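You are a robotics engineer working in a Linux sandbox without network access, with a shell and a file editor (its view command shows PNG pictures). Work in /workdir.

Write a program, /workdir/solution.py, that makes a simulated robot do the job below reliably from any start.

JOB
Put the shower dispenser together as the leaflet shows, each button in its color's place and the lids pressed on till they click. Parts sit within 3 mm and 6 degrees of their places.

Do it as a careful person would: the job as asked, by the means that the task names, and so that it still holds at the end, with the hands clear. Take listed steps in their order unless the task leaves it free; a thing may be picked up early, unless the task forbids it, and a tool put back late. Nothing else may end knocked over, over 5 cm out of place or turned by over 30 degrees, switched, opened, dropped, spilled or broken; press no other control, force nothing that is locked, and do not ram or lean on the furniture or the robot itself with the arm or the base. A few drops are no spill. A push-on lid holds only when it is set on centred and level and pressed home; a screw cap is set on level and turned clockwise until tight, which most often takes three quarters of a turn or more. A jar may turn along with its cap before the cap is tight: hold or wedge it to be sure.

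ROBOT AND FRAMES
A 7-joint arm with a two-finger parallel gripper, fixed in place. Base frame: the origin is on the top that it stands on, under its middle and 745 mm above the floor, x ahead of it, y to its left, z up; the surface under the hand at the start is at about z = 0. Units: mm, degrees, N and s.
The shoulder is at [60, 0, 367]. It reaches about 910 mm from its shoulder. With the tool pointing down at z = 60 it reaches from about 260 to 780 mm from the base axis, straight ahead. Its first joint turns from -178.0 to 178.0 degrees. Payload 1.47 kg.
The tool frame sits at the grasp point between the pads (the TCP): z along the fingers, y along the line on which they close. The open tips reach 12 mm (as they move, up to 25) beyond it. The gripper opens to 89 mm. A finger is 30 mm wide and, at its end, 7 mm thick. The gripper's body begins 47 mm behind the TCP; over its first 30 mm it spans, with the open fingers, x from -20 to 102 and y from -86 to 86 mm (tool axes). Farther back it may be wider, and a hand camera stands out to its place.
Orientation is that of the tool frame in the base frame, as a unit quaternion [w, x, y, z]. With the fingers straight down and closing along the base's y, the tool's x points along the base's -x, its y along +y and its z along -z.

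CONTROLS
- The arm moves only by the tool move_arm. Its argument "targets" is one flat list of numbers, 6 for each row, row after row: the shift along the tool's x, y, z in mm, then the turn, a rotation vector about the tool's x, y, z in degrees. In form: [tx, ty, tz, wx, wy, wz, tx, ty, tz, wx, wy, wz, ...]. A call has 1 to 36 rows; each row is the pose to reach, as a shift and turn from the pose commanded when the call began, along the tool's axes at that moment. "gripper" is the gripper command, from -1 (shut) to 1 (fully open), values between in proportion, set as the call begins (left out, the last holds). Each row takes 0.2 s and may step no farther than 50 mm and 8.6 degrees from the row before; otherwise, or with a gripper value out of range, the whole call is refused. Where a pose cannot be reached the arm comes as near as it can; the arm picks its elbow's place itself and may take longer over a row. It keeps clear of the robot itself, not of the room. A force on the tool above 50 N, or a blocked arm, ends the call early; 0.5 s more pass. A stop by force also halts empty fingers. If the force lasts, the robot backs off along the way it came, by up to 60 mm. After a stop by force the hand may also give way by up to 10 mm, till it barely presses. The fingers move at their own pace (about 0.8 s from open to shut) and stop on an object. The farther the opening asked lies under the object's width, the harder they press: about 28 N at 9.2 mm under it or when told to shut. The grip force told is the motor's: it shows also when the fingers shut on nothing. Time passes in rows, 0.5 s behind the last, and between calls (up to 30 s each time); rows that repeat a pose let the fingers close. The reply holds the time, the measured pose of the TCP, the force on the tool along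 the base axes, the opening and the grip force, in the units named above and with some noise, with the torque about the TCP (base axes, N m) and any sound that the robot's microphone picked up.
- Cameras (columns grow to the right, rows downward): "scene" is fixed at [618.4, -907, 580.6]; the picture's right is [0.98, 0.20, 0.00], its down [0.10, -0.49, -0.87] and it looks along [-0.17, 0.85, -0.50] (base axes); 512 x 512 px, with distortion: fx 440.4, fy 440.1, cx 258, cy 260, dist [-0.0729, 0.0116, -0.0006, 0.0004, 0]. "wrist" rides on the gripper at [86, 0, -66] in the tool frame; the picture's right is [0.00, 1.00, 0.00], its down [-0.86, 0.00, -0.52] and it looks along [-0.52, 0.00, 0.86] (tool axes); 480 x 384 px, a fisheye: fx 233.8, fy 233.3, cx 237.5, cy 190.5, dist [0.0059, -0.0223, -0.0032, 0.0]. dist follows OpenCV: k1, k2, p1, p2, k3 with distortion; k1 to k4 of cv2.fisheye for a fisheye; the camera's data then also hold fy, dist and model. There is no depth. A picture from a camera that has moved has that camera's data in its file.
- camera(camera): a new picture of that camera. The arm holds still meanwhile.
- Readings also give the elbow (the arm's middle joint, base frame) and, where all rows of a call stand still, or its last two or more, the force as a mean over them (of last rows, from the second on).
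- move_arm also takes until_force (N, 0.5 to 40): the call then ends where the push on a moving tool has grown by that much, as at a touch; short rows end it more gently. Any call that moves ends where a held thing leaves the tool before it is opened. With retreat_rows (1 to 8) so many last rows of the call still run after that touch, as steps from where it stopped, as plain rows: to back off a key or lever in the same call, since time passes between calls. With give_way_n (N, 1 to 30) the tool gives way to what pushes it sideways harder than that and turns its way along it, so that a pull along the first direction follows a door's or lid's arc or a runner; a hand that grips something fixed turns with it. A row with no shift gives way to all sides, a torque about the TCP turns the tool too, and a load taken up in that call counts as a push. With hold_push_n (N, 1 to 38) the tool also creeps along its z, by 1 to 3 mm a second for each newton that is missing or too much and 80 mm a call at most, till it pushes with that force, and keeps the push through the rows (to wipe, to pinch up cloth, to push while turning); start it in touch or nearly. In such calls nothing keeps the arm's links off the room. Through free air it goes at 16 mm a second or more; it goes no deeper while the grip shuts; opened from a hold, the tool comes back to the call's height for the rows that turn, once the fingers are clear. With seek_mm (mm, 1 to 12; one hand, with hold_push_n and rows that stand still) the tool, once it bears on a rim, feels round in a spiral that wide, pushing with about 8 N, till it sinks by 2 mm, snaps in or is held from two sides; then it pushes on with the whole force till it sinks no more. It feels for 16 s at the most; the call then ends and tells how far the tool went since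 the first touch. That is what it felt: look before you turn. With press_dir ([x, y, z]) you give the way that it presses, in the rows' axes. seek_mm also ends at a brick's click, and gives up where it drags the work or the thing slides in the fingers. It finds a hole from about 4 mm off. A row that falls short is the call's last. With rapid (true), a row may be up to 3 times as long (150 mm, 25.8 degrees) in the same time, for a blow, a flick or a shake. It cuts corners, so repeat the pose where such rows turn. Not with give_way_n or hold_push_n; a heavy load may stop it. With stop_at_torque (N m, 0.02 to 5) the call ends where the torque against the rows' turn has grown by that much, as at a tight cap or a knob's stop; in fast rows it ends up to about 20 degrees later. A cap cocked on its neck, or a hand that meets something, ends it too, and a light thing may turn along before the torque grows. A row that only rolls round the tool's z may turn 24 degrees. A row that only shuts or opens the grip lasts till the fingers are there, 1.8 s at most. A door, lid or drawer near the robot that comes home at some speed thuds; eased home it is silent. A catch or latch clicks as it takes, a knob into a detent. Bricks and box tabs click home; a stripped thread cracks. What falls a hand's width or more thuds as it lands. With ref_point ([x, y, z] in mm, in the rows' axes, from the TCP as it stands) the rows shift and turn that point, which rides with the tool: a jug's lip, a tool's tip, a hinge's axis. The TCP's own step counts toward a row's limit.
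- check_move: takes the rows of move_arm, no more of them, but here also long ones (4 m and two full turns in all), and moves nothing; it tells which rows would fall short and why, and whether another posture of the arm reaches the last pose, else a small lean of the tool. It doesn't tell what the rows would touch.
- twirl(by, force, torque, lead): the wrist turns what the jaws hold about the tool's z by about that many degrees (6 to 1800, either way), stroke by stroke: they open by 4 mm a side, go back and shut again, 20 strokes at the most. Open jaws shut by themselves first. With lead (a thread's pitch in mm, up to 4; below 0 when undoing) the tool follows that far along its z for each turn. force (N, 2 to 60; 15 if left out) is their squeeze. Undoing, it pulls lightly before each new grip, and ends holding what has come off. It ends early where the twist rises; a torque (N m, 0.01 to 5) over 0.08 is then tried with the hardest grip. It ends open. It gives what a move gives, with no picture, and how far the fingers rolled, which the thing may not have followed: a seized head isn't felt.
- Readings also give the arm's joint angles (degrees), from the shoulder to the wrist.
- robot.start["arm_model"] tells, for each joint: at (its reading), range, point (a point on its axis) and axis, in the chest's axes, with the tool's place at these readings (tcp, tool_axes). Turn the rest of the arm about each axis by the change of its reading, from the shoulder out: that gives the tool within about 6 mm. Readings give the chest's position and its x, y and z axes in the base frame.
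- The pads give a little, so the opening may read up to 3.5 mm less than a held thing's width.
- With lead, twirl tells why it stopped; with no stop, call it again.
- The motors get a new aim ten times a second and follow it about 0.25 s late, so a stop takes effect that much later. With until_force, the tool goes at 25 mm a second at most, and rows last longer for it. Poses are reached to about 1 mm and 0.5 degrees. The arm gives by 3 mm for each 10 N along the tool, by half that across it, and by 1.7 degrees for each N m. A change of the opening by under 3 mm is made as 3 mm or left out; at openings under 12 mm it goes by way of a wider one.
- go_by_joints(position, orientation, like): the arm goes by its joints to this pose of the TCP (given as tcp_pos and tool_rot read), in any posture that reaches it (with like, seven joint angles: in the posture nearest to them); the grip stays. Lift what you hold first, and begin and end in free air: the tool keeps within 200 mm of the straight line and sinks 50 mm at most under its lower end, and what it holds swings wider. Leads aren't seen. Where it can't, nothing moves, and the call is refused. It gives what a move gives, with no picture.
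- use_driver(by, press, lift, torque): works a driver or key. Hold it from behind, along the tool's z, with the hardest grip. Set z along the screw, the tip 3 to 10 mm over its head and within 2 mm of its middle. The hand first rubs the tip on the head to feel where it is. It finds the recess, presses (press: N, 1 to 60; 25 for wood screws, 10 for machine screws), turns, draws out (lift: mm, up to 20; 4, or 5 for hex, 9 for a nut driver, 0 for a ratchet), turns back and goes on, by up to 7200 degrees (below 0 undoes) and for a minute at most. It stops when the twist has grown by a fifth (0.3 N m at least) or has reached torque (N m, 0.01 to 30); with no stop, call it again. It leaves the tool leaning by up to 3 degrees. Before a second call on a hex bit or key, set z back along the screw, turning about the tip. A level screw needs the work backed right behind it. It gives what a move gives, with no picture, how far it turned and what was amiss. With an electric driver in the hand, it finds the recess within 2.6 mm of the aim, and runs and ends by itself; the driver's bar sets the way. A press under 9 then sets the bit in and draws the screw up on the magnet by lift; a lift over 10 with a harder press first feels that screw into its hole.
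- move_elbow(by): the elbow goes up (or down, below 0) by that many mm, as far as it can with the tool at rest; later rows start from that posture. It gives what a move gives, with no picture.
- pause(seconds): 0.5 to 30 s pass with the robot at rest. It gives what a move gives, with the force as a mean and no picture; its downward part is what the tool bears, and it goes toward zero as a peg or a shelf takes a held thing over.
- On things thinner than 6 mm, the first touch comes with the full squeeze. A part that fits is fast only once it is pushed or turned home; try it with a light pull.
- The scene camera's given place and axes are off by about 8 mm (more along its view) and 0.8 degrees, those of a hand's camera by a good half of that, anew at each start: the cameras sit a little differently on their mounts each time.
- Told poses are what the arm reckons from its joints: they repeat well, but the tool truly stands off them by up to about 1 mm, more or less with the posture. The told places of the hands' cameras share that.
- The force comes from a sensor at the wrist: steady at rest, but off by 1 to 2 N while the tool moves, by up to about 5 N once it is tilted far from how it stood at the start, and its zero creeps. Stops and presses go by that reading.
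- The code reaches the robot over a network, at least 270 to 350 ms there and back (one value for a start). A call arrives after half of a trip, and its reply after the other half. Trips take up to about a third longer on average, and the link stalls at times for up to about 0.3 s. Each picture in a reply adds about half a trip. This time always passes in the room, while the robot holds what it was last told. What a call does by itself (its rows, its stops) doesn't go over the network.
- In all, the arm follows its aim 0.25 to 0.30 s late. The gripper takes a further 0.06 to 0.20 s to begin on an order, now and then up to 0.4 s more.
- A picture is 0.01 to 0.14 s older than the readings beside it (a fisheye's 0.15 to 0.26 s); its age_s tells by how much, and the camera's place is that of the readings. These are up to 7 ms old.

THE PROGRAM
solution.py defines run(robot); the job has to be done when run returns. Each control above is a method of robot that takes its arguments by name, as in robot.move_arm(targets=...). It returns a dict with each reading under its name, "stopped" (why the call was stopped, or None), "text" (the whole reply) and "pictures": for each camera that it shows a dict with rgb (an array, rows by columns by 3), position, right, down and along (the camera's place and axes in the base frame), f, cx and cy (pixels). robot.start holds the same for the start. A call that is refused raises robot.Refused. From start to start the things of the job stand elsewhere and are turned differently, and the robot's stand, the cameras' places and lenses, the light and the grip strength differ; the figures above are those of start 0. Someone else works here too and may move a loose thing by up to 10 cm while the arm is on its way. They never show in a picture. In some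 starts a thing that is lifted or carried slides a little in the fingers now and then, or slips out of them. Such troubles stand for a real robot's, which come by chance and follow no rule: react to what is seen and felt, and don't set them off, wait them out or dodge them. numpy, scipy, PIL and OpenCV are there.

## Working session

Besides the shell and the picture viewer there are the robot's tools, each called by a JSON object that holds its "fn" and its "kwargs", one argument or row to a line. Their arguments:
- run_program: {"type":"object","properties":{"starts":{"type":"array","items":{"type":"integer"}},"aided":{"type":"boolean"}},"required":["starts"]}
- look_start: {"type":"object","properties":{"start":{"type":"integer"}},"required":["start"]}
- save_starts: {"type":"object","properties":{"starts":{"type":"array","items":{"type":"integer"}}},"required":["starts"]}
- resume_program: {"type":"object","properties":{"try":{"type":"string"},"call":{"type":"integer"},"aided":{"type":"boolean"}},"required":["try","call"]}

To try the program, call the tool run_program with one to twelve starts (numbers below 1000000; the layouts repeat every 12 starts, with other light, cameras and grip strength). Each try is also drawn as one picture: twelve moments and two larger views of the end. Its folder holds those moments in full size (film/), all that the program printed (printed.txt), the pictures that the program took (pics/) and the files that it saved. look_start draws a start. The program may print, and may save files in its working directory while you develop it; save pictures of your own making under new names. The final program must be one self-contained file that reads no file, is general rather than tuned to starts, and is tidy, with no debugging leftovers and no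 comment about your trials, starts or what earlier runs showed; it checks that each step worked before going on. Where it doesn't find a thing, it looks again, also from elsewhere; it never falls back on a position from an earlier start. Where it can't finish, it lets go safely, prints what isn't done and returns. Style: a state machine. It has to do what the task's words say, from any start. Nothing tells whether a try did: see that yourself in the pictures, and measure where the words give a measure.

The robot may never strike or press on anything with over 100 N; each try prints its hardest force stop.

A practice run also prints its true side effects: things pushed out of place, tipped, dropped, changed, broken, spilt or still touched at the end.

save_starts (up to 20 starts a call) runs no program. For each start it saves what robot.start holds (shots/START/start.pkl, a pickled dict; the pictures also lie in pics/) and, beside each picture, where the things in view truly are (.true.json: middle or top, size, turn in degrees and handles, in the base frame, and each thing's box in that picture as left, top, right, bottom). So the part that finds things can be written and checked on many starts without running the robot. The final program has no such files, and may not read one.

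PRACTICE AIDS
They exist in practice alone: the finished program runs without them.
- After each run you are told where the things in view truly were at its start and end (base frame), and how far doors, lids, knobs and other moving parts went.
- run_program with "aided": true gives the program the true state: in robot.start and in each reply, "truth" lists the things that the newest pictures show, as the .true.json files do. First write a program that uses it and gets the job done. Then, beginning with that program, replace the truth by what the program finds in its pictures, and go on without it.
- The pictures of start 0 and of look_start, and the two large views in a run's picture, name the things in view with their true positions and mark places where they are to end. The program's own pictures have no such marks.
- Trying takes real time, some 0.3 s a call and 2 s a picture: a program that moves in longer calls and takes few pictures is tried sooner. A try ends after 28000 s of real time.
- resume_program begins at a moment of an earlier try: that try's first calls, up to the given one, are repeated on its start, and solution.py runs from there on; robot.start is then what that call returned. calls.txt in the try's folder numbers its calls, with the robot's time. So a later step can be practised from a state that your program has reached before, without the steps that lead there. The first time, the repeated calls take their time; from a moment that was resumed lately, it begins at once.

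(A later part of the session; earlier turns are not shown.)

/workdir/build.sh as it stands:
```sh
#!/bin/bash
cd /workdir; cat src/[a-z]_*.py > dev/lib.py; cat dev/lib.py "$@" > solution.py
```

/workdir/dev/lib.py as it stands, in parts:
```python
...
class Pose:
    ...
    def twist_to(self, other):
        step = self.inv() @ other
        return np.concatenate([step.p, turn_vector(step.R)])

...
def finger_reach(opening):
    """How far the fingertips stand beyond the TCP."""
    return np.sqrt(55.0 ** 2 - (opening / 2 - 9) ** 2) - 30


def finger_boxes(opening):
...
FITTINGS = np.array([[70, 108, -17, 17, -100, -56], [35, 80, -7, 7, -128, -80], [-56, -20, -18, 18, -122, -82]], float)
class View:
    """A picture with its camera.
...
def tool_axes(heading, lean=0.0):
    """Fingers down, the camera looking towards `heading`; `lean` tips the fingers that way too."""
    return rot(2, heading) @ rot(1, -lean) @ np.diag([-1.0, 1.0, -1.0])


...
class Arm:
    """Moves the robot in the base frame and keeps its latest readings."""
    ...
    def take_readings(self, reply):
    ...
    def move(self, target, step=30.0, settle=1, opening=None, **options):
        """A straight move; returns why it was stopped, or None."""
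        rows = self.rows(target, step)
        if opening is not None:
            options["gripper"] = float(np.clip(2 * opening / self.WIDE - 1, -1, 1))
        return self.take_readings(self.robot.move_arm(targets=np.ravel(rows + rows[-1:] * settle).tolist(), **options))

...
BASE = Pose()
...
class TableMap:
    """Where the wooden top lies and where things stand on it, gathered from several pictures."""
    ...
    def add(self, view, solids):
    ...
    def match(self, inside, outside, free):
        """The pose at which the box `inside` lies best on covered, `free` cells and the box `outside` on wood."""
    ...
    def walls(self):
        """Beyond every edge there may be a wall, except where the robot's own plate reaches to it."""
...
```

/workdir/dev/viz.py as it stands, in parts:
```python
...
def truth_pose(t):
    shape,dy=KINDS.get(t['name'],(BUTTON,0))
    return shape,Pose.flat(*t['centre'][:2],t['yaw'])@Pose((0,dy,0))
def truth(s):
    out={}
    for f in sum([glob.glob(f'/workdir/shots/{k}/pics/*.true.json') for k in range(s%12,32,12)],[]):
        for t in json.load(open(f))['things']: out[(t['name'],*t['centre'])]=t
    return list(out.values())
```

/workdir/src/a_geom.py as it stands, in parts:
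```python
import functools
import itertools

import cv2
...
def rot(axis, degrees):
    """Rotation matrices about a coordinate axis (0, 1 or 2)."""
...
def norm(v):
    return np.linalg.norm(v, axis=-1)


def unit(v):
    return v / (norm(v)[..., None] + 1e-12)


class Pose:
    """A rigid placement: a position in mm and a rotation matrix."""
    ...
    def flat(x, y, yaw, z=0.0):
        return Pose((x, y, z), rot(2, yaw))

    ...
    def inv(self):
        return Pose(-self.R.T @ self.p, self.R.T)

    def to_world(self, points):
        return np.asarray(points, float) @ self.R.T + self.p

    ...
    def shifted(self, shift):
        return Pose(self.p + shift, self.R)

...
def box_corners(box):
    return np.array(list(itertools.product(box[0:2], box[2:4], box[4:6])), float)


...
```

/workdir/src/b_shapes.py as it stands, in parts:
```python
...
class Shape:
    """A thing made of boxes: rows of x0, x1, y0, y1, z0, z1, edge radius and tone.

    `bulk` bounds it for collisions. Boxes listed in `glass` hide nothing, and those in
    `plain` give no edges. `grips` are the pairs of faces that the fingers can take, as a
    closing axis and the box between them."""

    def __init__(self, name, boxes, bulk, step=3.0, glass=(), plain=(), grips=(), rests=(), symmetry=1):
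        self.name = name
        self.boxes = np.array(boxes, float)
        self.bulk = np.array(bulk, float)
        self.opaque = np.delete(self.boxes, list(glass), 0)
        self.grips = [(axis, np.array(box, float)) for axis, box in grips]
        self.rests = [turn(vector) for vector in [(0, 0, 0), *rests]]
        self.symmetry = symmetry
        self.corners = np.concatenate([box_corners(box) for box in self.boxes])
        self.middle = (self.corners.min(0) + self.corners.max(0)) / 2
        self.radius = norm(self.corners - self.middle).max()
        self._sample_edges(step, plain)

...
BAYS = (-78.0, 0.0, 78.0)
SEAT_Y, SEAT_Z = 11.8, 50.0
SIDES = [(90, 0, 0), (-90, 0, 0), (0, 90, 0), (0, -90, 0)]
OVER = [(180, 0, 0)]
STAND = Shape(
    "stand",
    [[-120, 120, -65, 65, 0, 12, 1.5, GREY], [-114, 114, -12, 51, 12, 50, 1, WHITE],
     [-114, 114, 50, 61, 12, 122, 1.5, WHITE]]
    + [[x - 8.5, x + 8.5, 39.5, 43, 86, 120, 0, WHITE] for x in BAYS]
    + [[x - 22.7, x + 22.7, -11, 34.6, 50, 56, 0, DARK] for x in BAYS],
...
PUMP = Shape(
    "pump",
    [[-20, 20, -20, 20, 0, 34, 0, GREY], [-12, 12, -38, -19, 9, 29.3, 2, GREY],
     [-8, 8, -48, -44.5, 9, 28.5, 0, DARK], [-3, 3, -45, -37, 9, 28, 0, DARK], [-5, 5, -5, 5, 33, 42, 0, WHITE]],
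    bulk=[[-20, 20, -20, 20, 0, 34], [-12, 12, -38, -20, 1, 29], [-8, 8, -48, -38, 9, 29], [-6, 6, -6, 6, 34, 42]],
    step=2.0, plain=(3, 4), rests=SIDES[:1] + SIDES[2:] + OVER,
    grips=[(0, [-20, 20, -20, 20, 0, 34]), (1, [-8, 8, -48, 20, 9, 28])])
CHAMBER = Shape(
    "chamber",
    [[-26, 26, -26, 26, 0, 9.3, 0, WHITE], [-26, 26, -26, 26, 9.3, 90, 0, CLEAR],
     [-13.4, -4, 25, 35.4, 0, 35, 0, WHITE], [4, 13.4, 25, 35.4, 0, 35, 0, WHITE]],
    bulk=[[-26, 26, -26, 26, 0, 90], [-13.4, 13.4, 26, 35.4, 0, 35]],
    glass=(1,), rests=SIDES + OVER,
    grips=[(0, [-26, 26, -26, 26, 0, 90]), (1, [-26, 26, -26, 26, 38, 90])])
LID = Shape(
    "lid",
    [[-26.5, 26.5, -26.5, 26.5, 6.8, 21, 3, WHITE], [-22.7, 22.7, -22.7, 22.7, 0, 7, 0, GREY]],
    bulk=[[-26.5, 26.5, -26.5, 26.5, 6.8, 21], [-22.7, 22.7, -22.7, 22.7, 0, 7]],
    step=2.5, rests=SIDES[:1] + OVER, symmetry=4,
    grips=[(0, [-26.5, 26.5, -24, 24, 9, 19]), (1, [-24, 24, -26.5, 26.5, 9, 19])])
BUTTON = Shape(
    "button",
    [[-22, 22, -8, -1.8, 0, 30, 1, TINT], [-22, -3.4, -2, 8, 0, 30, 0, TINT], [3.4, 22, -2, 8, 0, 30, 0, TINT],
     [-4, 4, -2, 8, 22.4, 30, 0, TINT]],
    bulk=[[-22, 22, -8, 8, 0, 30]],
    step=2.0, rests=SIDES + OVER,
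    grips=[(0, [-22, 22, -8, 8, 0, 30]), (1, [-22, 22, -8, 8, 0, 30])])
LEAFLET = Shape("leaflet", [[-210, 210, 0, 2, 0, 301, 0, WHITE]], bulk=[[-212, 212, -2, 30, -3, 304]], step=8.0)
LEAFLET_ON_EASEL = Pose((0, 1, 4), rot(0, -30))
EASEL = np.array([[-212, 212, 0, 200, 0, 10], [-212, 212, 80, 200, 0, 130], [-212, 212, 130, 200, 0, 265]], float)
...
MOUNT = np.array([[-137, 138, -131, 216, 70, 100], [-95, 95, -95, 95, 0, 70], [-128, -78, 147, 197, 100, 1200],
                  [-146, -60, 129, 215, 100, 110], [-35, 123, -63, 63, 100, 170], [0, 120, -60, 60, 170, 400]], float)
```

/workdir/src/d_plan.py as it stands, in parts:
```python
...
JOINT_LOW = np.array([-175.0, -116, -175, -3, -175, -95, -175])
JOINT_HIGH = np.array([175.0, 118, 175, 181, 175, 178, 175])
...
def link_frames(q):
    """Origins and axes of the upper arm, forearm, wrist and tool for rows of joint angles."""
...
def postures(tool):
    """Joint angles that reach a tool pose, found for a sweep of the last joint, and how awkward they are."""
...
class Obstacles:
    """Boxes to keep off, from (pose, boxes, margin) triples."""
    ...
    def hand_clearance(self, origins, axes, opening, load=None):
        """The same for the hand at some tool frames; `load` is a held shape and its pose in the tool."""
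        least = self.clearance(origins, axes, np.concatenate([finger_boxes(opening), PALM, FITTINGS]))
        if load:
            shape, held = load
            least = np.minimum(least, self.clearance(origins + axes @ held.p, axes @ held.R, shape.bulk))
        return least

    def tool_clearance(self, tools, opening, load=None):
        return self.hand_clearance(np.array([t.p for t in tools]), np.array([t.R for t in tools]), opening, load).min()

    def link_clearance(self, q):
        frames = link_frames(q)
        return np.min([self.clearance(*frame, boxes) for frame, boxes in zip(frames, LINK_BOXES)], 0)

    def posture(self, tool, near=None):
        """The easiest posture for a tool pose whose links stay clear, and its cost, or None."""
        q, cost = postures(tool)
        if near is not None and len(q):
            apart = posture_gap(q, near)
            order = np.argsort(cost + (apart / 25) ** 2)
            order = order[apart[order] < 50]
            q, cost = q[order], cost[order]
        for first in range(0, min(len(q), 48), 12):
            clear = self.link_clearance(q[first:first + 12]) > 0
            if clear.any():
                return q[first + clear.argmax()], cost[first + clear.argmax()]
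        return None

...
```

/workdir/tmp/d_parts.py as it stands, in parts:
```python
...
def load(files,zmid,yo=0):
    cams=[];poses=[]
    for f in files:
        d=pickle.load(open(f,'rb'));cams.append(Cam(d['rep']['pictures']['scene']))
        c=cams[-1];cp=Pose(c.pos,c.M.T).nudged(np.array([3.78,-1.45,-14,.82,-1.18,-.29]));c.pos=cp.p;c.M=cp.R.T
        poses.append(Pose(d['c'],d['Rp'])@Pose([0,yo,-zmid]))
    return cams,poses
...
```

```bash
cd /workdir; export OMP_NUM_THREADS=1; python -c "
import pickle,glob
for f in sorted(glob.glob('runs/00[56]_start5/*.pkl')):
  d=pickle.load(open(f,'rb'));print(f[5:],list(d.get('rep',d)['pictures']),end='; ')"
```

```text
005_start5/button_0.pkl ['scene']; 005_start5/button_5.pkl ['scene']; 005_start5/button_6.pkl ['scene']; 005_start5/button_7.pkl ['scene']; 005_start5/button_8.pkl ['scene']; 005_start5/button_hand.pkl ['wrist']; 005_start5/button_pre.pkl ['wrist']; 005_start5/chamber_1.pkl ['scene']; 005_start5/chamber_4.pkl ['scene']; 005_start5/chamber_5.pkl ['scene']; 005_start5/chamber_6.pkl ['scene']; 005_start5/chamber_7.pkl ['scene']; 005_start5/chamber_hand.pkl ['wrist']; 005_start5/chamber_pre.pkl ['wrist']; 005_start5/lid_0.pkl ['scene']; 005_start5/lid_5.pkl ['scene']; 005_start5/lid_6.pkl ['scene']; 005_start5/lid_7.pkl ['scene']; 005_start5/lid_8.pkl ['scene']; 005_start5/lid_hand.pkl ['wrist']; 005_start5/lid_pre.pkl ['wrist']; 005_start5/pump_0.pkl ['scene']; 005_start5/pump_1.pkl ['scene']; 005_start5/pump_3.pkl ['scene']; 005_start5/pump_4.pkl ['scene']; 005_start5/pump_5.pkl ['scene']; 005_start5/pump_6.pkl ['scene']; 005_start5/pump_7.pkl ['scene']; 005_start5/pump_8.pkl ['scene']; 005_start5/pump_9.pkl ['scene']; 005_start5/pump_hand.pkl ['wrist']; 005_start5/pump_pre.pkl ['wrist']; 006_start5/button_1.pkl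 ['scene']; 006_start5/button_4.pkl ['scene']; 006_start5/button_hand.pkl ['wrist']; 006_start5/button_pre.pkl ['wrist']; 006_start5/chamber_1.pkl ['scene']; 006_start5/chamber_7.pkl ['scene']; 006_start5/chamber_hand.pkl ['wrist']; 006_start5/chamber_pre.pkl ['wrist']; 006_start5/mix_0.pkl ['scene']; 006_start5/mix_1.pkl ['scene']; 006_start5/mix_2.pkl ['scene']; 006_start5/mix_3.pkl ['scene']; 006_start5/pump_hand.pkl ['wrist']; 006_start5/pump_pre.pkl ['wrist']; 006_start5/stand0.pkl ['wrist']; 006_start5/stand1.pkl ['wrist']; 006_start5/stand10.pkl ['wrist']; 006_start5/stand11.pkl ['wrist']; 006_start5/stand12.pkl ['wrist']; 006_start5/stand13.pkl ['wrist']; 006_start5/stand14.pkl ['wrist']; 006_start5/stand15.pkl ['wrist']; 006_start5/stand2.pkl ['wrist']; 006_start5/stand3.pkl ['wrist']; 006_start5/stand4.pkl ['wrist']; 006_start5/stand5.pkl ['wrist']; 006_start5/stand6.pkl ['wrist']; 006_start5/stand7.pkl ['wrist']; 006_start5/stand8.pkl ['wrist']; 006_start5/stand9.pkl ['wrist']; 
```

```bash
cd /workdir; export OMP_NUM_THREADS=1; python - <<'E'
s=open('src/d_plan.py').read()
a=s.index("    def posture(self, tool, near=None):")
s=s[:a]+'''    def reach(self, tool, near=None):
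        """Postures for a tool pose whose links stay clear, one of each family, the easiest first, with costs."""
        q, cost = postures(tool)
        if near is not None and len(q):
            apart = posture_gap(q, near)
            q, cost = q[apart < 50], (cost + (apart / 25) ** 2)[apart < 50]
        if not len(q):
            return []
        clear = self.link_clearance(q)
        cost = np.where(clear > 0, cost + (np.maximum(30 - clear, 0) / 15) ** 2, np.inf)
        found = []
        while cost.min() < np.inf and len(found) < 4:
            best = cost.argmin()
            found.append((q[best], cost[best]))
            cost[np.abs(q - q[best]).max(1) < 100] = np.inf
        return found

    def joint_path(self, start, goals, opening, load):
        """A free path to one of the (posture, cost) goals, searched lazily over a map of easy postures."""
        ends = np.array([start] + [q for q, _ in goals])
        hand_margin = min(15.0, self.hand_clearance(*link_frames(ends)[-1], opening, load).min() - 4)
        link_margin = min(8.0, self.link_clearance(ends).min() - 4)

        def clear(q):
            return ((self.hand_clearance(*link_frames(q)[-1], opening, load) > hand_margin)
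                    & (self.link_clearance(q) > link_margin))

        def free(a, b):
            return clear(np.linspace(a, b, int(joint_travel(a, b) / 25) + 2)).all()

        if free(start, ends[1]):
            return [start, ends[1]]
        nodes = easy_postures(ends)
        nodes = np.vstack([ends, nodes[clear(nodes)]])
        finish = np.full(len(nodes), np.inf)
        finish[1:len(ends)] = [150 * cost for _, cost in goals]
        ahead = (joint_travel(nodes[:, None], ends[1:]) + finish[1:len(ends)]).min(1)
        queue, came_from = [(0.0, 0.0, 0, 0)], {}
        for _ in range(1500):
            while queue and queue[0][2] in came_from:
                heapq.heappop(queue)
            if not queue:
                break
            _, length, node, parent = heapq.heappop(queue)
            if not free(nodes[parent], nodes[node]):
                continue
            came_from[node] = parent
            if finish[node] < np.inf:
                chain = [node]
                while chain[0]:
                    chain.insert(0, came_from[chain[0]])
                return shortened(list(nodes[chain]), free)
            steps = joint_travel(nodes[node], nodes) + 60
            for other in {*np.argsort(steps)[:25], *range(1, len(ends))}:
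                heapq.heappush(queue, (length + steps[other] + 1.5 * ahead[other], length + steps[other], other, node))
        return None


def easy_postures(ends, count=400):
    """Random postures with the fingers down: all round the shoulder, and close to some given postures."""
    chance = np.random.default_rng()
    q = chance.uniform([-172, -45, 0, 70, 0, 0, ends[:, 6].min()], [172, 35, 0, 172, 0, 0, ends[:, 6].max()], (count, 7))
    q[:, 2] = chance.normal(0, 30, count)
    down = link_frames(q)[1][1][:, 2]
    q[:, 4], q[:, 5] = np.degrees([np.arctan2(-down[:, 1], down[:, 0]), np.arccos(down[:, 2])])
    close = ends[chance.integers(len(ends), size=count // 2)] + chance.normal(0, [10, 10, 10, 10, 5, 8, 0], (count // 2, 7))
    q = np.vstack([q[np.abs(q[:, 4]) < 80], close])
    return q[((q > JOINT_LOW) & (q < JOINT_HIGH)).all(1)]


def shortened(path, free):
    if len(path) < 3:
        return path
    last = next(k for k in range(len(path) - 1, 0, -1) if k == 1 or free(path[0], path[k]))
    return path[:1] + shortened(path[last:], free)


def posture_gap(q, other):
    """The largest joint difference; joints 1 and 3 count as one while they line up."""
    step = q - other
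    apart = np.abs(step)
    apart[:, 0] = np.abs(step[:, 0] + step[:, 2] * np.cos(np.radians(other[1])))
    apart[:, 2] *= max(abs(np.sin(np.radians(other[1]))), 0.3)
    return apart.max(1)


def joint_travel(start, end):
    """A rough bound in mm on how far the hand moves between two postures."""
    return norm((end - start) * [9, 9, 7, 8, 4, 5, 2])
'''
open('src/d_plan.py','w').write(s)
s=open('src/a_geom.py').read()
s=s.replace("import functools\n","import functools\nimport heapq\n")
open('src/a_geom.py','w').write(s)
E
cat > src/i_grasp.py <<'E'


# ---------------------------------------------------------------- grasps

CARRY_HEIGHT = 112.0


class Grasp:
    """A way to hold a shape: the tool's pose in the shape's frame and the width between the pads."""

    def __init__(self, shape, tool, axis, width, lean):
        self.shape, self.tool, self.axis, self.width, self.lean = shape, tool, axis, width, lean

    @property
    def load(self):
        return self.shape, self.tool.inv()


def grasps(shape, pose):
    """Grasps on a shape as it lies, from above and leaning about the line on which the fingers close."""
    for axis, box in shape.grips:
        if abs(pose.R[2, axis]) > 0.2:
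            continue
        corners = pose.to_world(box_corners(box))
        width, top = box[2 * axis + 1] - box[2 * axis], corners[:, 2].max()
        for sign, lean in itertools.product((1, -1), (0, 15, -15, 30, -30, 45, -45, 60, -60)):
            closing = sign * pose.R[:, axis]
            down = unit(closing * closing[2] - Z)
            R = np.stack([np.cross(closing, down), closing, down], 1) @ rot(1, lean)
            tips = corners.mean(0)
            tips[2] = max(top - shape.depth, min(corners[:, 2].min(), 4.0), 4 + 15.7 * abs(R[2, 0]))
            tips += R[:, 2] * [8, 8, 0]
            tool = Pose(tips - R[:, 2] * finger_reach(width), R)
            yield Grasp(shape, pose.inv() @ tool, axis, width, lean)


class Access:
    """A straight way in to a tool pose, from a hover pose that the arm can travel to."""

    def __init__(self, tool, hover, opening, goals, cost):
        self.tool, self.hover, self.opening, self.goals, self.cost = tool, hover, opening, goals, cost


def lowest_point(tool, opening, load):
    boxes = [(tool, box) for box in [*finger_boxes(opening), *FITTINGS]]
    if load:
        boxes += [(tool @ load[1], box) for box in load[0].bulk]
    return min(frame.to_world(box_corners(box))[:, 2].min() for frame, box in boxes)


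def access(tool, grasp, obstacles, travel, rise=0.0):
    """The best way to bring the hand to a grasp and away again, or None.

    The hover pose is clear of the `travel` obstacles and at least `rise` above the tool pose."""
    part = tool @ grasp.load[1]
    rise = max(rise, CARRY_HEIGHT + 8 - lowest_point(tool, grasp.width, grasp.load))
    for gap in (16.0, 10.0, 6.0):
        opening = min(grasp.width + gap, Arm.WIDE)
        room = min(obstacles.tool_clearance([tool], width) for width in (opening, grasp.width))
        if room > 0:
            break
    else:
        return None
    inner = obstacles.reach(tool)
    best = None
    for way in [Z] + [-tool.R[:, 2] / -tool.R[2, 2]] * (tool.R[2, 2] > -0.99) if inner else []:
        line = [tool.shifted(way * height) for height in np.linspace(0, rise, 12)]
        if obstacles.tool_clearance(line, opening) < 0 or obstacles.tool_clearance(line[1:], grasp.width, grasp.load) < -2:
            continue
        if travel.tool_clearance(line[-1:], opening, grasp.load) < 2:
            continue
        goals = [(outer[0][0], (cost + outer[0][1]) / 2) for q, cost in inner for outer in [travel.reach(line[-1], q)] if outer]
        if goals:
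            goals.sort(key=lambda goal: goal[1])
            cost = goals[0][1] + (16 - gap) / 5 + max(6 - room, 0) / 3 + (grasp.lean / 30) ** 2
            if best is None or cost < best.cost:
                best = Access(tool, line[-1], opening, goals, cost)
    return best
E
python - <<'E'
s=open('/workdir/src/b_shapes.py').read()
s=s.replace("grips=(), rests=(), symmetry=1):","grips=(), depth=0.0, rests=(), symmetry=1):")
s=s.replace("        self.symmetry = symmetry\n","        self.depth, self.symmetry = depth, symmetry\n")
s=s.replace("closing axis and the box between them.","closing axis and the box between them; the tips reach `depth` under its top.")
s=s.replace("step=2.0, plain=(3, 4),","step=2.0, plain=(3, 4), depth=22,")
s=s.replace("glass=(1,), rests","glass=(1,), depth=28, rests")
s=s.replace("step=2.5, rests","step=2.5, depth=11, rests")
s=s.replace("step=2.0, rests=SIDES + OVER,","step=2.0, depth=21, rests=SIDES + OVER,")
open('/workdir/src/b_shapes.py','w').write(s)
E
./build.sh; cat > dev/layouts.py <<'E'
from viz import *
import os
def build():
    out={}
    for s in range(12):
        raw=pickle.load(open(f'/workdir/runs/011_start{s}/survey.pkl','rb'))
        views=[View(p,88.8) for p in raw[1:]]
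        t=TableMap(); S=[(BASE,MOUNT)]; t.add(View(raw[0]),S)
        for v in views: t.add(v,S)
        TT=truth(s); L=[x for x in TT if x['name']=='leaflet']
        E=Pose.flat(*L[0]['centre'][:2],L[0]['yaw'])@Pose((0,-96,0)) if L else t.match([-205,205,0,130],[-235,235,-30,60],np.ones(len(t.points),bool))
        TT=[x for x in TT if x['name']!='leaflet']
        if s==11:
            names=[(x['name'],x['centre'][0]) for x in TT]
            if ('pump',-197) not in names: TT.append(dict(name='pump',centre=[-197,21,21],yaw=151))
            if not any(n=='green button' for n,_ in names): TT.append(dict(name='green button',centre=[-258,213,15],yaw=32))
        out[s]=dict(things=TT,easel=(E.p,E.R),frame=(t.frame.p,t.frame.R),half=t.half)
        print(s,len(TT))
    pickle.dump(out,open('/workdir/dev/layouts.pkl','wb'))
if __name__=='__main__': build()
E
cd dev && python layouts.py; cd ..; cat > tmp/m.py <<'E'
import sys; sys.path.insert(0,'dev')
from viz import *
LY=pickle.load(open('dev/layouts.pkl','rb'))
SEATS={PUMP:(SEAT_Y,50),BUTTON:(SEAT_Y-46.3,56.6),CHAMBER:(SEAT_Y,84),LID:(SEAT_Y,167.2)}
FLOOR=np.array([[-3000,3000,-3000,3000,-100,0.]])
for s in range(12):
    d=LY[s]; t=TableMap(); t.frame=Pose(*d['frame']); t.half=d['half']; E=Pose(*d['easel'])
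    th=[(x['name'],*truth_pose(x)) for x in d['things']]
    stand=[p for n,k,p in th if k is STAND][0]; parts=[x for x in th if x[1] is not STAND]
    fixed=[(BASE,MOUNT,3),(t.frame,t.walls(),0),(E,EASEL,8),(E@LEAFLET_ON_EASEL,LEAFLET.bulk,8),(stand,STAND.bulk,1)]
    placed=[]; q=np.array([0,-30,0,130,0,80,0.])
    print('== layout',s)
    for shape in (PUMP,BUTTON,CHAMBER,LID):
        for bay,x in zip(BAYS,[x for x in parts if x[1] is shape]):
            parts.remove(x); n,_,P=x; t0=time.time()
            sol=fixed+placed+[(p,k.bulk,2) for _,k,p in parts]
            obs=Obstacles(sol+[(BASE,FLOOR,1)]); tr=Obstacles(sol+[(BASE,FLOOR,CARRY_HEIGHT)])
            T=stand@Pose((bay,*SEATS[shape]))
            picks=[(a,g) for g in grasps(shape,P) for a in [access(P@g.tool,g,obs,tr)] if a]
            picks.sort(key=lambda x:x[0].cost)
            o2=Obstacles(fixed[:-1]+[(p,k.bulk,2) for _,k,p in parts])
            places=[(a,g) for g in grasps(shape,Pose()) if g.lean==0 and (g.axis==0 or shape in(CHAMBER,LID)) for a in [access(T@g.tool,g,o2,tr,60)] if a]
            direct=[(a.cost,a,g) for a,g in picks if g.lean==0 and (g.axis==0 or shape in (CHAMBER,LID))]
            t1=time.time()
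            a=direct[0][1] if direct else picks[0][0] if picks else None
            path=a and tr.joint_path(q,a.goals,a.opening,None)
            if not direct or direct[0][0]>4 or len(places)<2 or not path or len(path)>3 or min(a.cost for a,_ in places)>4:
              print(n,P.p[:2].round(),round(P.yaw),'direct',[round(c,1) for c,_,_ in direct],'other',[(g.axis,g.lean,round(a.cost,1)) for a,g in picks[:3]],'place',[round(a.cost,1) for a,g in places],'path',path and len(path),round(t1-t0,1),round(time.time()-t1,1))
            placed.append((T,shape.bulk,1))
E
python tmp/m.py | sed 's/np.float64//g'
```

```text
0 13
1 13
2 13
3 13
4 13
5 13
6 13
7 13
8 13
9 13
10 13
11 13
== layout 0Traceback (most recent call last):
  File "/workdir/tmp/m.py", line 19, in <module>
    picks=[(a,g) for g in grasps(shape,P) for a in [access(P@g.tool,g,obs,tr)] if a]
                                                    ~~~~~~^^^^^^^^^^^^^^^^^^^
  File "/workdir/dev/lib.py", line 985, in access
    for way in [Z] + [-tool.R[:, 2] / -tool.R[2, 2]] * (tool.R[2, 2] > -0.99) if inner else []:
                     ~~~~~~~~~~~~~~~~~~~~~~~~~~~~~~~~^~~~~~~~~~~~~~~~~~~~~~~~
TypeError: can't multiply sequence by non-int of type 'numpy.bool'
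```

```bash
cd /workdir; export OMP_NUM_THREADS=1; python - <<'E'
s=open('/workdir/src/i_grasp.py').read()
s=s.replace("""    for way in [Z] + [-tool.R[:, 2] / -tool.R[2, 2]] * (tool.R[2, 2] > -0.99) if inner else []:
""","""    if not inner:
        return None
    for way in [Z, tool.R[:, 2] / tool.R[2, 2]] if grasp.lean else [Z]:
""").replace("    best = None\n    if not inner:\n        return None\n","    if not inner:\n        return None\n    best = None\n")
open('/workdir/src/i_grasp.py','w').write(s)
E
./build.sh; python tmp/m.py | sed 's/np.float64//g'
```

```text
== layout 0
pump [159.  75.] 149 direct [] other [(1, 45, (5.8))] place [(0.1), (0.1)] path 3 0.1 0.2
pump [ 94. 265.] 122 direct [] other [(1, -15, (1.9)), (0, -30, (2.5)), (1, -30, (2.5))] place [(0.2), (1.0)] path 2 0.2 0.0
orange button [184. 224.] -41 direct [(5.0)] other [(0, -15, (1.5)), (0, -30, (2.4)), (1, -15, (3.1))] place [(0.1), (0.1)] path 3 0.3 0.4
soap chamber [ 785. -230.] 35 direct [] other [(0, -15, (0.4)), (0, 15, (0.4)), (1, 30, (1.2))] place [(0.1), (0.8), (0.1), (0.1)] path 2 0.3 0.0
== layout 1
pump [ 79. 243.] 63 direct [] other [(1, -30, (2.5)), (1, 45, (4.5))] place [(0.1), (0.1)] path 2 0.1 0.0
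orange button [-25. 270.] 147 direct [(4.6)] other [(0, -15, (1.6)), (0, 30, (2.7)), (0, 45, (3.8))] place [(2.3), (2.3)] path 3 0.3 0.6
soap chamber [711. 314.] -109 direct [] other [(0, -15, (0.4)), (0, 15, (0.4)), (1, 15, (0.4))] place [(0.2), (0.2), (0.2), (0.2)] path 2 0.4 0.0
soap chamber [825. 160.] -127 direct [] other [(1, -30, (1.2)), (1, 30, (1.2)), (0, 30, (1.2))] place [(0.1), (0.1), (0.1), (0.1)] path 2 0.3 0.0
== layout 2
pump [ 201. -122.] 10 direct [] other [(0, -30, (2.6)), (1, -30, (3.2)), (0, 30, (3.2))] place [(0.1), (0.3)] path 2 0.3 0.0
green button [183.  -4.] -87 direct [] other [(0, -15, (3.8)), (0, -30, (4.9)), (0, 45, (6.4))] place [(0.1), (0.3)] path 4 0.2 4.5
soap chamber [ 277. -771.] -27 direct [] other [(0, -30, (1.6)), (0, 30, (1.6)), (1, 45, (2.7))] place [(0.1), (0.6), (0.1), (0.1)] path 3 0.2 0.2
== layout 3
pump [109. 277.] -104 direct [] other [(1, -15, (1.8)), (1, -30, (2.4)), (1, 0, (3.0))] place [(0.3), (0.3)] path 2 0.2 0.0
purple button [459.  53.] -91 direct [] other [(1, 0, (2.3))] place [(2.3), (2.3)] path 2 0.1 0.0
soap chamber [ 803. -296.] 128 direct [] other [(1, 30, (1.2)), (1, -30, (1.2)), (1, 45, (2.7))] place [(0.2), (0.2), (0.2), (0.2)] path 2 0.2 0.0
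chamber lid [ 612. -471.] 149 direct [] other [(1, 15, (1.4)), (1, -15, (1.7)), (1, 30, (2.2))] place [(0.1), (0.1), (0.1), (0.1)] path 2 0.2 0.0
== layout 4
chamber lid [ 751. -267.] 30 direct [] other [(0, -15, (1.4)), (0, 15, (1.4)), (1, -15, (1.4))] place [(0.1), (0.1), (0.1), (0.1)] path 2 0.2 0.0
== layout 5
pump [-187.  318.] 11 direct [] other [(0, 15, (2.9)), (0, -15, (2.9)), (0, 30, (3.1))] place [(0.2), (0.2)] path 3 0.3 1.3
pump [-102.  268.] 149 direct [] other [(0, -15, (3.5)), (0, 45, (3.8)), (0, 30, (4.1))] place [(0.1), (0.1)] path 3 0.2 0.3
purple button [-298.  284.] -24 direct [(4.2), (4.2)] other [(0, 15, (3.2)), (0, -15, (3.2)), (0, -30, (4.0))] place [(0.1), (0.1)] path None 0.3 4.3
== layout 6
pump [200. -70.] -91 direct [(5.9)] other [(0, -15, (2.9)), (0, -30, (3.1)), (0, 30, (3.5))] place [(0.1), (0.1)] path 2 0.2 0.0
orange button [330.  -7.] -133 direct [(2.7), (2.8)] other [(0, -15, (1.5)), (1, -15, (1.6)), (1, 15, (1.6))] place [(0.1), (0.1)] path 4 0.5 0.8
purple button [ 237. -286.] 129 direct [] other [(0, -15, (1.6)), (0, -30, (2.5)), (0, 30, (2.6))] place [(0.1), (0.1)] path 2 0.3 0.0
soap chamber [ 231. -715.] 79 direct [] other [(1, -15, (0.4)), (1, 15, (0.4)), (0, -15, (0.4))] place [(0.1), (0.1), (0.1), (0.1)] path 2 0.2 0.0
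== layout 7
pump [330. 686.] -93 direct [] other [(0, 30, (2.6)), (0, -30, (2.6)), (1, 15, (2.8))] place [(0.1), (0.1)] path 2 0.2 0.0
orange button [334. 759.] -49 direct [] other [(0, 30, (5.4)), (0, -30, (5.4)), (0, 45, (7.4))] place [(0.0), (0.0)] path 2 0.1 0.0
chamber lid [175. 130.] -22 direct [] other [(1, 30, (4.1)), (1, -15, (4.3)), (1, 45, (4.6))] place [(0.1), (0.1), (0.1), (0.5)] path 3 0.2 2.5
== layout 8
orange button [367. -48.] -141 direct [(0.9), (0.9)] other [(1, 0, (0.9)), (0, 0, (0.9)), (0, 0, (0.9))] place [(4.2), (4.1)] path 2 0.3 0.0
purple button [193. 189.] -12 direct [] other [(1, -30, (2.9)), (1, 0, (3.1)), (1, 30, (3.2))] place [(2.4), (2.4)] path 2 0.2 0.0
== layout 9
pump [156. 222.] 11 direct [] other [(0, -30, (2.5)), (1, -30, (2.6)), (1, 30, (3.0))] place [(0.1), (0.1)] path 2 0.2 0.0
pump [-81. 274.] 171 direct [] other [(0, 30, (2.9)), (0, -30, (2.9)), (0, -15, (3.2))] place [(0.3), (0.4)] path 2 0.2 0.0
orange button [-14. 229.] 179 direct [] other [(0, -15, (1.6)), (0, -30, (2.5)), (0, 30, (3.0))] place [(0.2), (0.2)] path 2 0.1 0.0
chamber lid [798. 388.] -35 direct [] other [(0, 45, (4.4)), (0, 60, (6.5))] place [(0.1), (0.2), (0.1), (0.1)] path 2 0.1 0.0
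== layout 10
orange button [-99. 265.] -64 direct [] other [(1, -30, (4.1)), (1, 30, (4.1)), (1, 45, (4.6))] place [(2.4), (2.4)] path 2 0.2 0.0
green button [-161.  180.] 66 direct [] other [] place [(0.1), (0.1)] path None 0.1 0.0
chamber lid [736. 289.] 155 direct [] other [(0, -15, (1.4)), (0, 15, (1.4)), (1, 15, (1.4))] place [(0.1), (0.1), (0.1), (0.1)] path 2 0.2 0.0
== layout 11
pump [-67. 238.] 167 direct [] other [(0, -15, (3.4)), (0, 45, (4.2))] place [(0.1), (0.1)] path 3 0.1 0.2
pump [-204.    9.] 151 direct [] other [(1, -15, (2.0)), (1, -30, (2.7)), (0, -15, (3.6))] place [(0.1), (0.1)] path None 0.2 2.8
orange button [-138.  309.] -15 direct [] other [(0, 30, (2.7)), (1, 15, (3.7)), (0, 45, (3.7))] place [(0.1), (0.1)] path 2 0.3 0.0
green button [-262.  166.] -151 direct [] other [(1, 15, (2.5)), (1, -15, (2.5)), (1, 30, (2.9))] place [(0.1), (0.1)] path None 0.3 3.4
chamber lid [241. 722.] -25 direct [] other [(0, 15, (1.6)), (0, -15, (1.7)), (0, -30, (4.2))] place [(0.1), (0.1), (0.1), (0.1)] path 2 0.2 0.0
```

```bash
cd /workdir; export OMP_NUM_THREADS=1; cat > dev/t8.py <<'E'

def run(robot):
    np.set_printoptions(precision=0,suppress=True,linewidth=170)
    arm = Arm(robot)
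    arm.move(Pose([*arm.pose.p[:2], 420], arm.pose.R))
    def go(tool, like=None):
        x, y, z, w = Rotation.from_matrix(tool.R).as_quat().tolist()
        kw = {} if like is None else {'like': list(map(float,like))}
        try:
            t0=arm.reply['time_s']; r = robot.go_by_joints(position=tool.p.tolist(), orientation=[w, x, y, z], **kw); arm.take_readings(r)
            print('go', tool.p, '->', arm.pose.p, arm.joints, r['stopped'], round(r['time_s']-t0,1))
        except robot.Refused as e: print('go', tool.p, 'refused', e)
    def check(target, n=10):
        tw = arm.pose.twist_to(target)
        r = robot.check_move(targets=np.ravel([tw*(k+1)/n for k in range(n)]).tolist())
        print('check', arm.pose.p, target.p, r['text'])
    R = tool_axes(-90)
    go(Pose([150,330,420],R), postures(Pose([150,330,420],R))[0][0])
    go(Pose([0,330,420],R), postures(Pose([0,330,420],R))[0][0])
    for z in (150, 420, 600, 800):
        check(Pose([-103,172,z],R), 20)
    check(Pose([-103,330,420],R)); check(Pose([-200,330,420],R)); check(Pose([-300,300,420],R),15)
    check(Pose([0,190,60],R), 30)
    for p,h in (([-298,284,330],-30),([-204,9,330],0),([-262,166,330],-30),([-200,180,330],0),([400,0,400],180),([-204,9,330],0)):
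        go(Pose(p,tool_axes(h)))
        robot.camera(camera='scene')
E
./build.sh dev/t8.py
```

```text
(no output)
```

{"fn": "run_program", "kwargs": {
  "starts": [11]
}}

```text
start 11: the program ran to its end; ended at 32 s after 23 calls; force stops 0; side effects: none; picture: runs/012_start11/film.png
truly, at the start (base frame, mm): dispenser stand middle [34.0, 496.0, 61.0], turned -38.0 degrees; orange button middle [-138.0, 309.0, 15.0], turned -15.0 degrees; soap chamber middle [38.0, 701.0, 45.0], turned -120.0 degrees; pump middle [-64.0, 252.0, 21.0], turned 167.0 degrees; purple button middle [-96.0, 419.0, 15.0], turned -33.0 degrees; soap chamber middle [448.0, 493.0, 45.0], turned -79.0 degrees; pump middle [-28.0, 363.0, 21.0], turned -121.0 degrees; soap chamber middle [427.0, 604.0, 45.0], turned -102.0 degrees; chamber lid middle [243.0, 398.0, 11.0], turned -90.0 degrees; chamber lid middle [154.0, 640.0, 11.0], turned -84.0 degrees; chamber lid middle [241.0, 722.0, 11.0], turned -25.0 degrees
truly, at the end (base frame, mm): dispenser stand middle [34.0, 496.0, 61.0], turned -38.0 degrees; pump middle [-197.0, 21.0, 21.0], turned 151.0 degrees; orange button middle [-138.0, 309.0, 15.0], turned -15.0 degrees; soap chamber middle [38.0, 701.0, 45.0], turned -120.0 degrees; pump middle [-64.0, 252.0, 21.0], turned 167.0 degrees; purple button middle [-96.0, 419.0, 15.0], turned -33.0 degrees; soap chamber middle [448.0, 493.0, 45.0], turned -79.0 degrees; pump middle [-28.0, 363.0, 21.0], turned -121.0 degrees; green button middle [-262.0, 166.0, 15.0], turned -151.0 degrees; soap chamber middle [427.0, 604.0, 45.0], turned -102.0 degrees; chamber lid middle [243.0, 398.0, 11.0], turned -90.0 degrees; chamber lid middle [154.0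, 640.0, 11.0], turned -84.0 degrees; chamber lid middle [241.0, 722.0, 11.0], turned -25.0 degrees
go [150. 330. 420.] -> [150. 330. 420.] [ 73. -27.   2. 127.   0.  80. -16.] None 2.9
go [  0. 330. 420.] -> [  1. 330. 420.] [ 94. -28.   5. 128.   2.  80.   8.] None 2.3
check [  1. 330. 420.] [-103.  172.  150.] would fall short: row 12, 13, 14, 15, 16, 17, 18, 19, 20 (row 12: the arm would meet the robot's body; short by 8.0 mm and 0.0 degrees; no clear posture reaches the last pose from here)
check [  1. 330. 420.] [-103.  172.  420.] would fall short: row 12, 13, 14, 15, 16, 17, 18, 19, 20 (row 12: the arm would meet the robot's body; short by 10.0 mm and 0.0 degrees; no clear posture reaches the last pose from here)
check [  1. 330. 420.] [-103.  172.  600.] would fall short: row 10, 11, 12, 13, 14, 15, 16, 17, 18, 19, 20 (row 10: the arm would meet the robot's body; short by 7.0 mm and 0.0 degrees; no clear posture reaches the last pose from here)
check [  1. 330. 420.] [-103.  172.  800.] would fall short: row 8, 9, 10, 11, 12, 13, 14, 15, 16, 17, 18, 19, 20 (row 8: the arm would meet the robot's body; short by 19.0 mm and 0.0 degrees; no clear posture reaches the last pose from here)
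check [  1. 330. 420.] [-103.  330.  420.] every row is in reach
check [  1. 330. 420.] [-200.  330.  420.] every row is in reach
check [  1. 330. 420.] [-300.  300.  420.] would fall short: row 11, 12, 13, 14, 15 (row 11: the arm would meet the robot's body; short by 10.0 mm and 0.0 degrees; another posture of the arm reaches the last pose)
check [  1. 330. 420.] [  0. 190.  60.] would fall short: row 26, 27, 28, 29, 30 (row 26: the arm would meet the robot's body; short by 10.0 mm and 0.0 degrees; no clear posture reaches the last pose from here)
go [-298.  284.  330.] -> [-298.  284.  330.] [ 100.   50.   80.   84.  131.  -87. -152.] None 9.1
go [-204.    9.  330.] refused it found no way there; nothing moved
go [-262.  166.  330.] refused it found no way there; nothing moved
go [-200.  180.  330.] refused it found no way there; nothing moved
go [400.   0. 400.] -> [400.   0. 400.] [-59. -41.  43. 129.  27.  84. -27.] None 9.9
go [-204.    9.  330.] -> [-204.    9.  330.] [ 91. -90.  48. 145.  53. 112. -62.] None 6.0
```

```bash
cd /workdir; export OMP_NUM_THREADS=1; cat > dev/lay.py <<'E'
from viz import *
LY=pickle.load(open('/workdir/dev/layouts.pkl','rb'))
FLOOR=np.array([[-3000,3000,-3000,3000,-100,0.]])
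def layout(s):
    d=LY[s]; t=TableMap(); t.frame=Pose(*d['frame']); t.half=d['half']; E=Pose(*d['easel'])
    th=[(x['name'],*truth_pose(x)) for x in d['things']]
    stand=[p for n,k,p in th if k is STAND][0]; parts=[x for x in th if x[1] is not STAND]
    fixed=[(BASE,MOUNT,3),(t.frame,t.walls(),0),(E,EASEL,8),(E@LEAFLET_ON_EASEL,LEAFLET.bulk,8),(stand,STAND.bulk,1)]
    return t,E,stand,parts,fixed
E
cat > tmp/n.py <<'E'
import sys; sys.path.insert(0,'dev')
from lay import *
t,E,stand,parts,fixed=layout(10)
print(t.frame.p,t.half)
n,shape,P=[x for x in parts if x[0]=='green button'][0]
for g in grasps(shape,P):
    tool=P@g.tool
    cl=[round(Obstacles([f]).tool_clearance([tool],g.width+10)) for f in fixed]
    q,c=postures(tool)
    if min(cl)>-8: print(g.axis,g.lean,tool.R[:,2],cl,len(q),[ (Obstacles([f]).link_clearance(q).max().round() if len(q) else None) for f in fixed], Obstacles(fixed).reach(tool)[:2])
E
python tmp/n.py | sed 's/np.float64//g'; python - <<'E'
import cv2,glob
fs=sorted(glob.glob('/workdir/runs/012_start11/pics/*scene.png'));print(fs)
import numpy as np
cv2.imwrite('/workdir/tmp/a.png',np.hstack([cv2.imread(fs[i]) for i in (1,-1)]))
E
```

```text
[272.5 260.    0. ] [395.  647.5]
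0 -15 [ 0.24 -0.11 -0.97] [-4, 60, 60, 60, 60] 122 [(-19.0), (60.0), (60.0), (60.0), (60.0)] []
0 -30 [ 0.46 -0.2  -0.87] [13, 60, 60, 60, 60] 105 [(39.0), (44.0), (60.0), (60.0), (60.0)] [(array([-143.73,   68.83,  -64.72,  131.57,   60.94,   72.74,  -54.  ]), (4.502865587912782)), (array([ 36.27, -68.83, 115.28, 131.57,  60.94,  72.74, -54.  ]), (5.255115686034541))]
0 -45 [ 0.65 -0.29 -0.71] [21, 60, 60, 60, 60] 86 [(47.0), (-12.0), (60.0), (60.0), (60.0)] []
0 -60 [ 0.79 -0.35 -0.5 ] [27, 58, 60, 60, 60] 50 [(54.0), (-55.0), (60.0), (60.0), (60.0)] []
0 45 [ 0.65 -0.29 -0.71] [-1, 60, 60, 60, 60] 82 [(47.0), (-12.0), (60.0), (60.0), (60.0)] []
0 60 [ 0.79 -0.35 -0.5 ] [27, 59, 60, 60, 60] 39 [(54.0), (-55.0), (60.0), (60.0), (60.0)] []
1 -60 [ 0.35  0.79 -0.5 ] [-7, 60, 60, 60, 60] 97 [(40.0), (60.0), (60.0), (60.0), (60.0)] [(array([-151.48,   42.84,  -25.76,  143.71,  -51.9 ,   43.92,   -9.  ]), (0.5854535372642413)), (array([165.47,  39.85,  12.05, 141.09, -72.54,  67.21,   3.  ]), (1.5434988783899928))]
['/workdir/runs/012_start11/pics/000_scene.png', '/workdir/runs/012_start11/pics/015_scene.png', '/workdir/runs/012_start11/pics/017_scene.png', '/workdir/runs/012_start11/pics/019_scene.png', '/workdir/runs/012_start11/pics/021_scene.png', '/workdir/runs/012_start11/pics/024_scene.png', '/workdir/runs/012_start11/pics/027_scene.png']
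```

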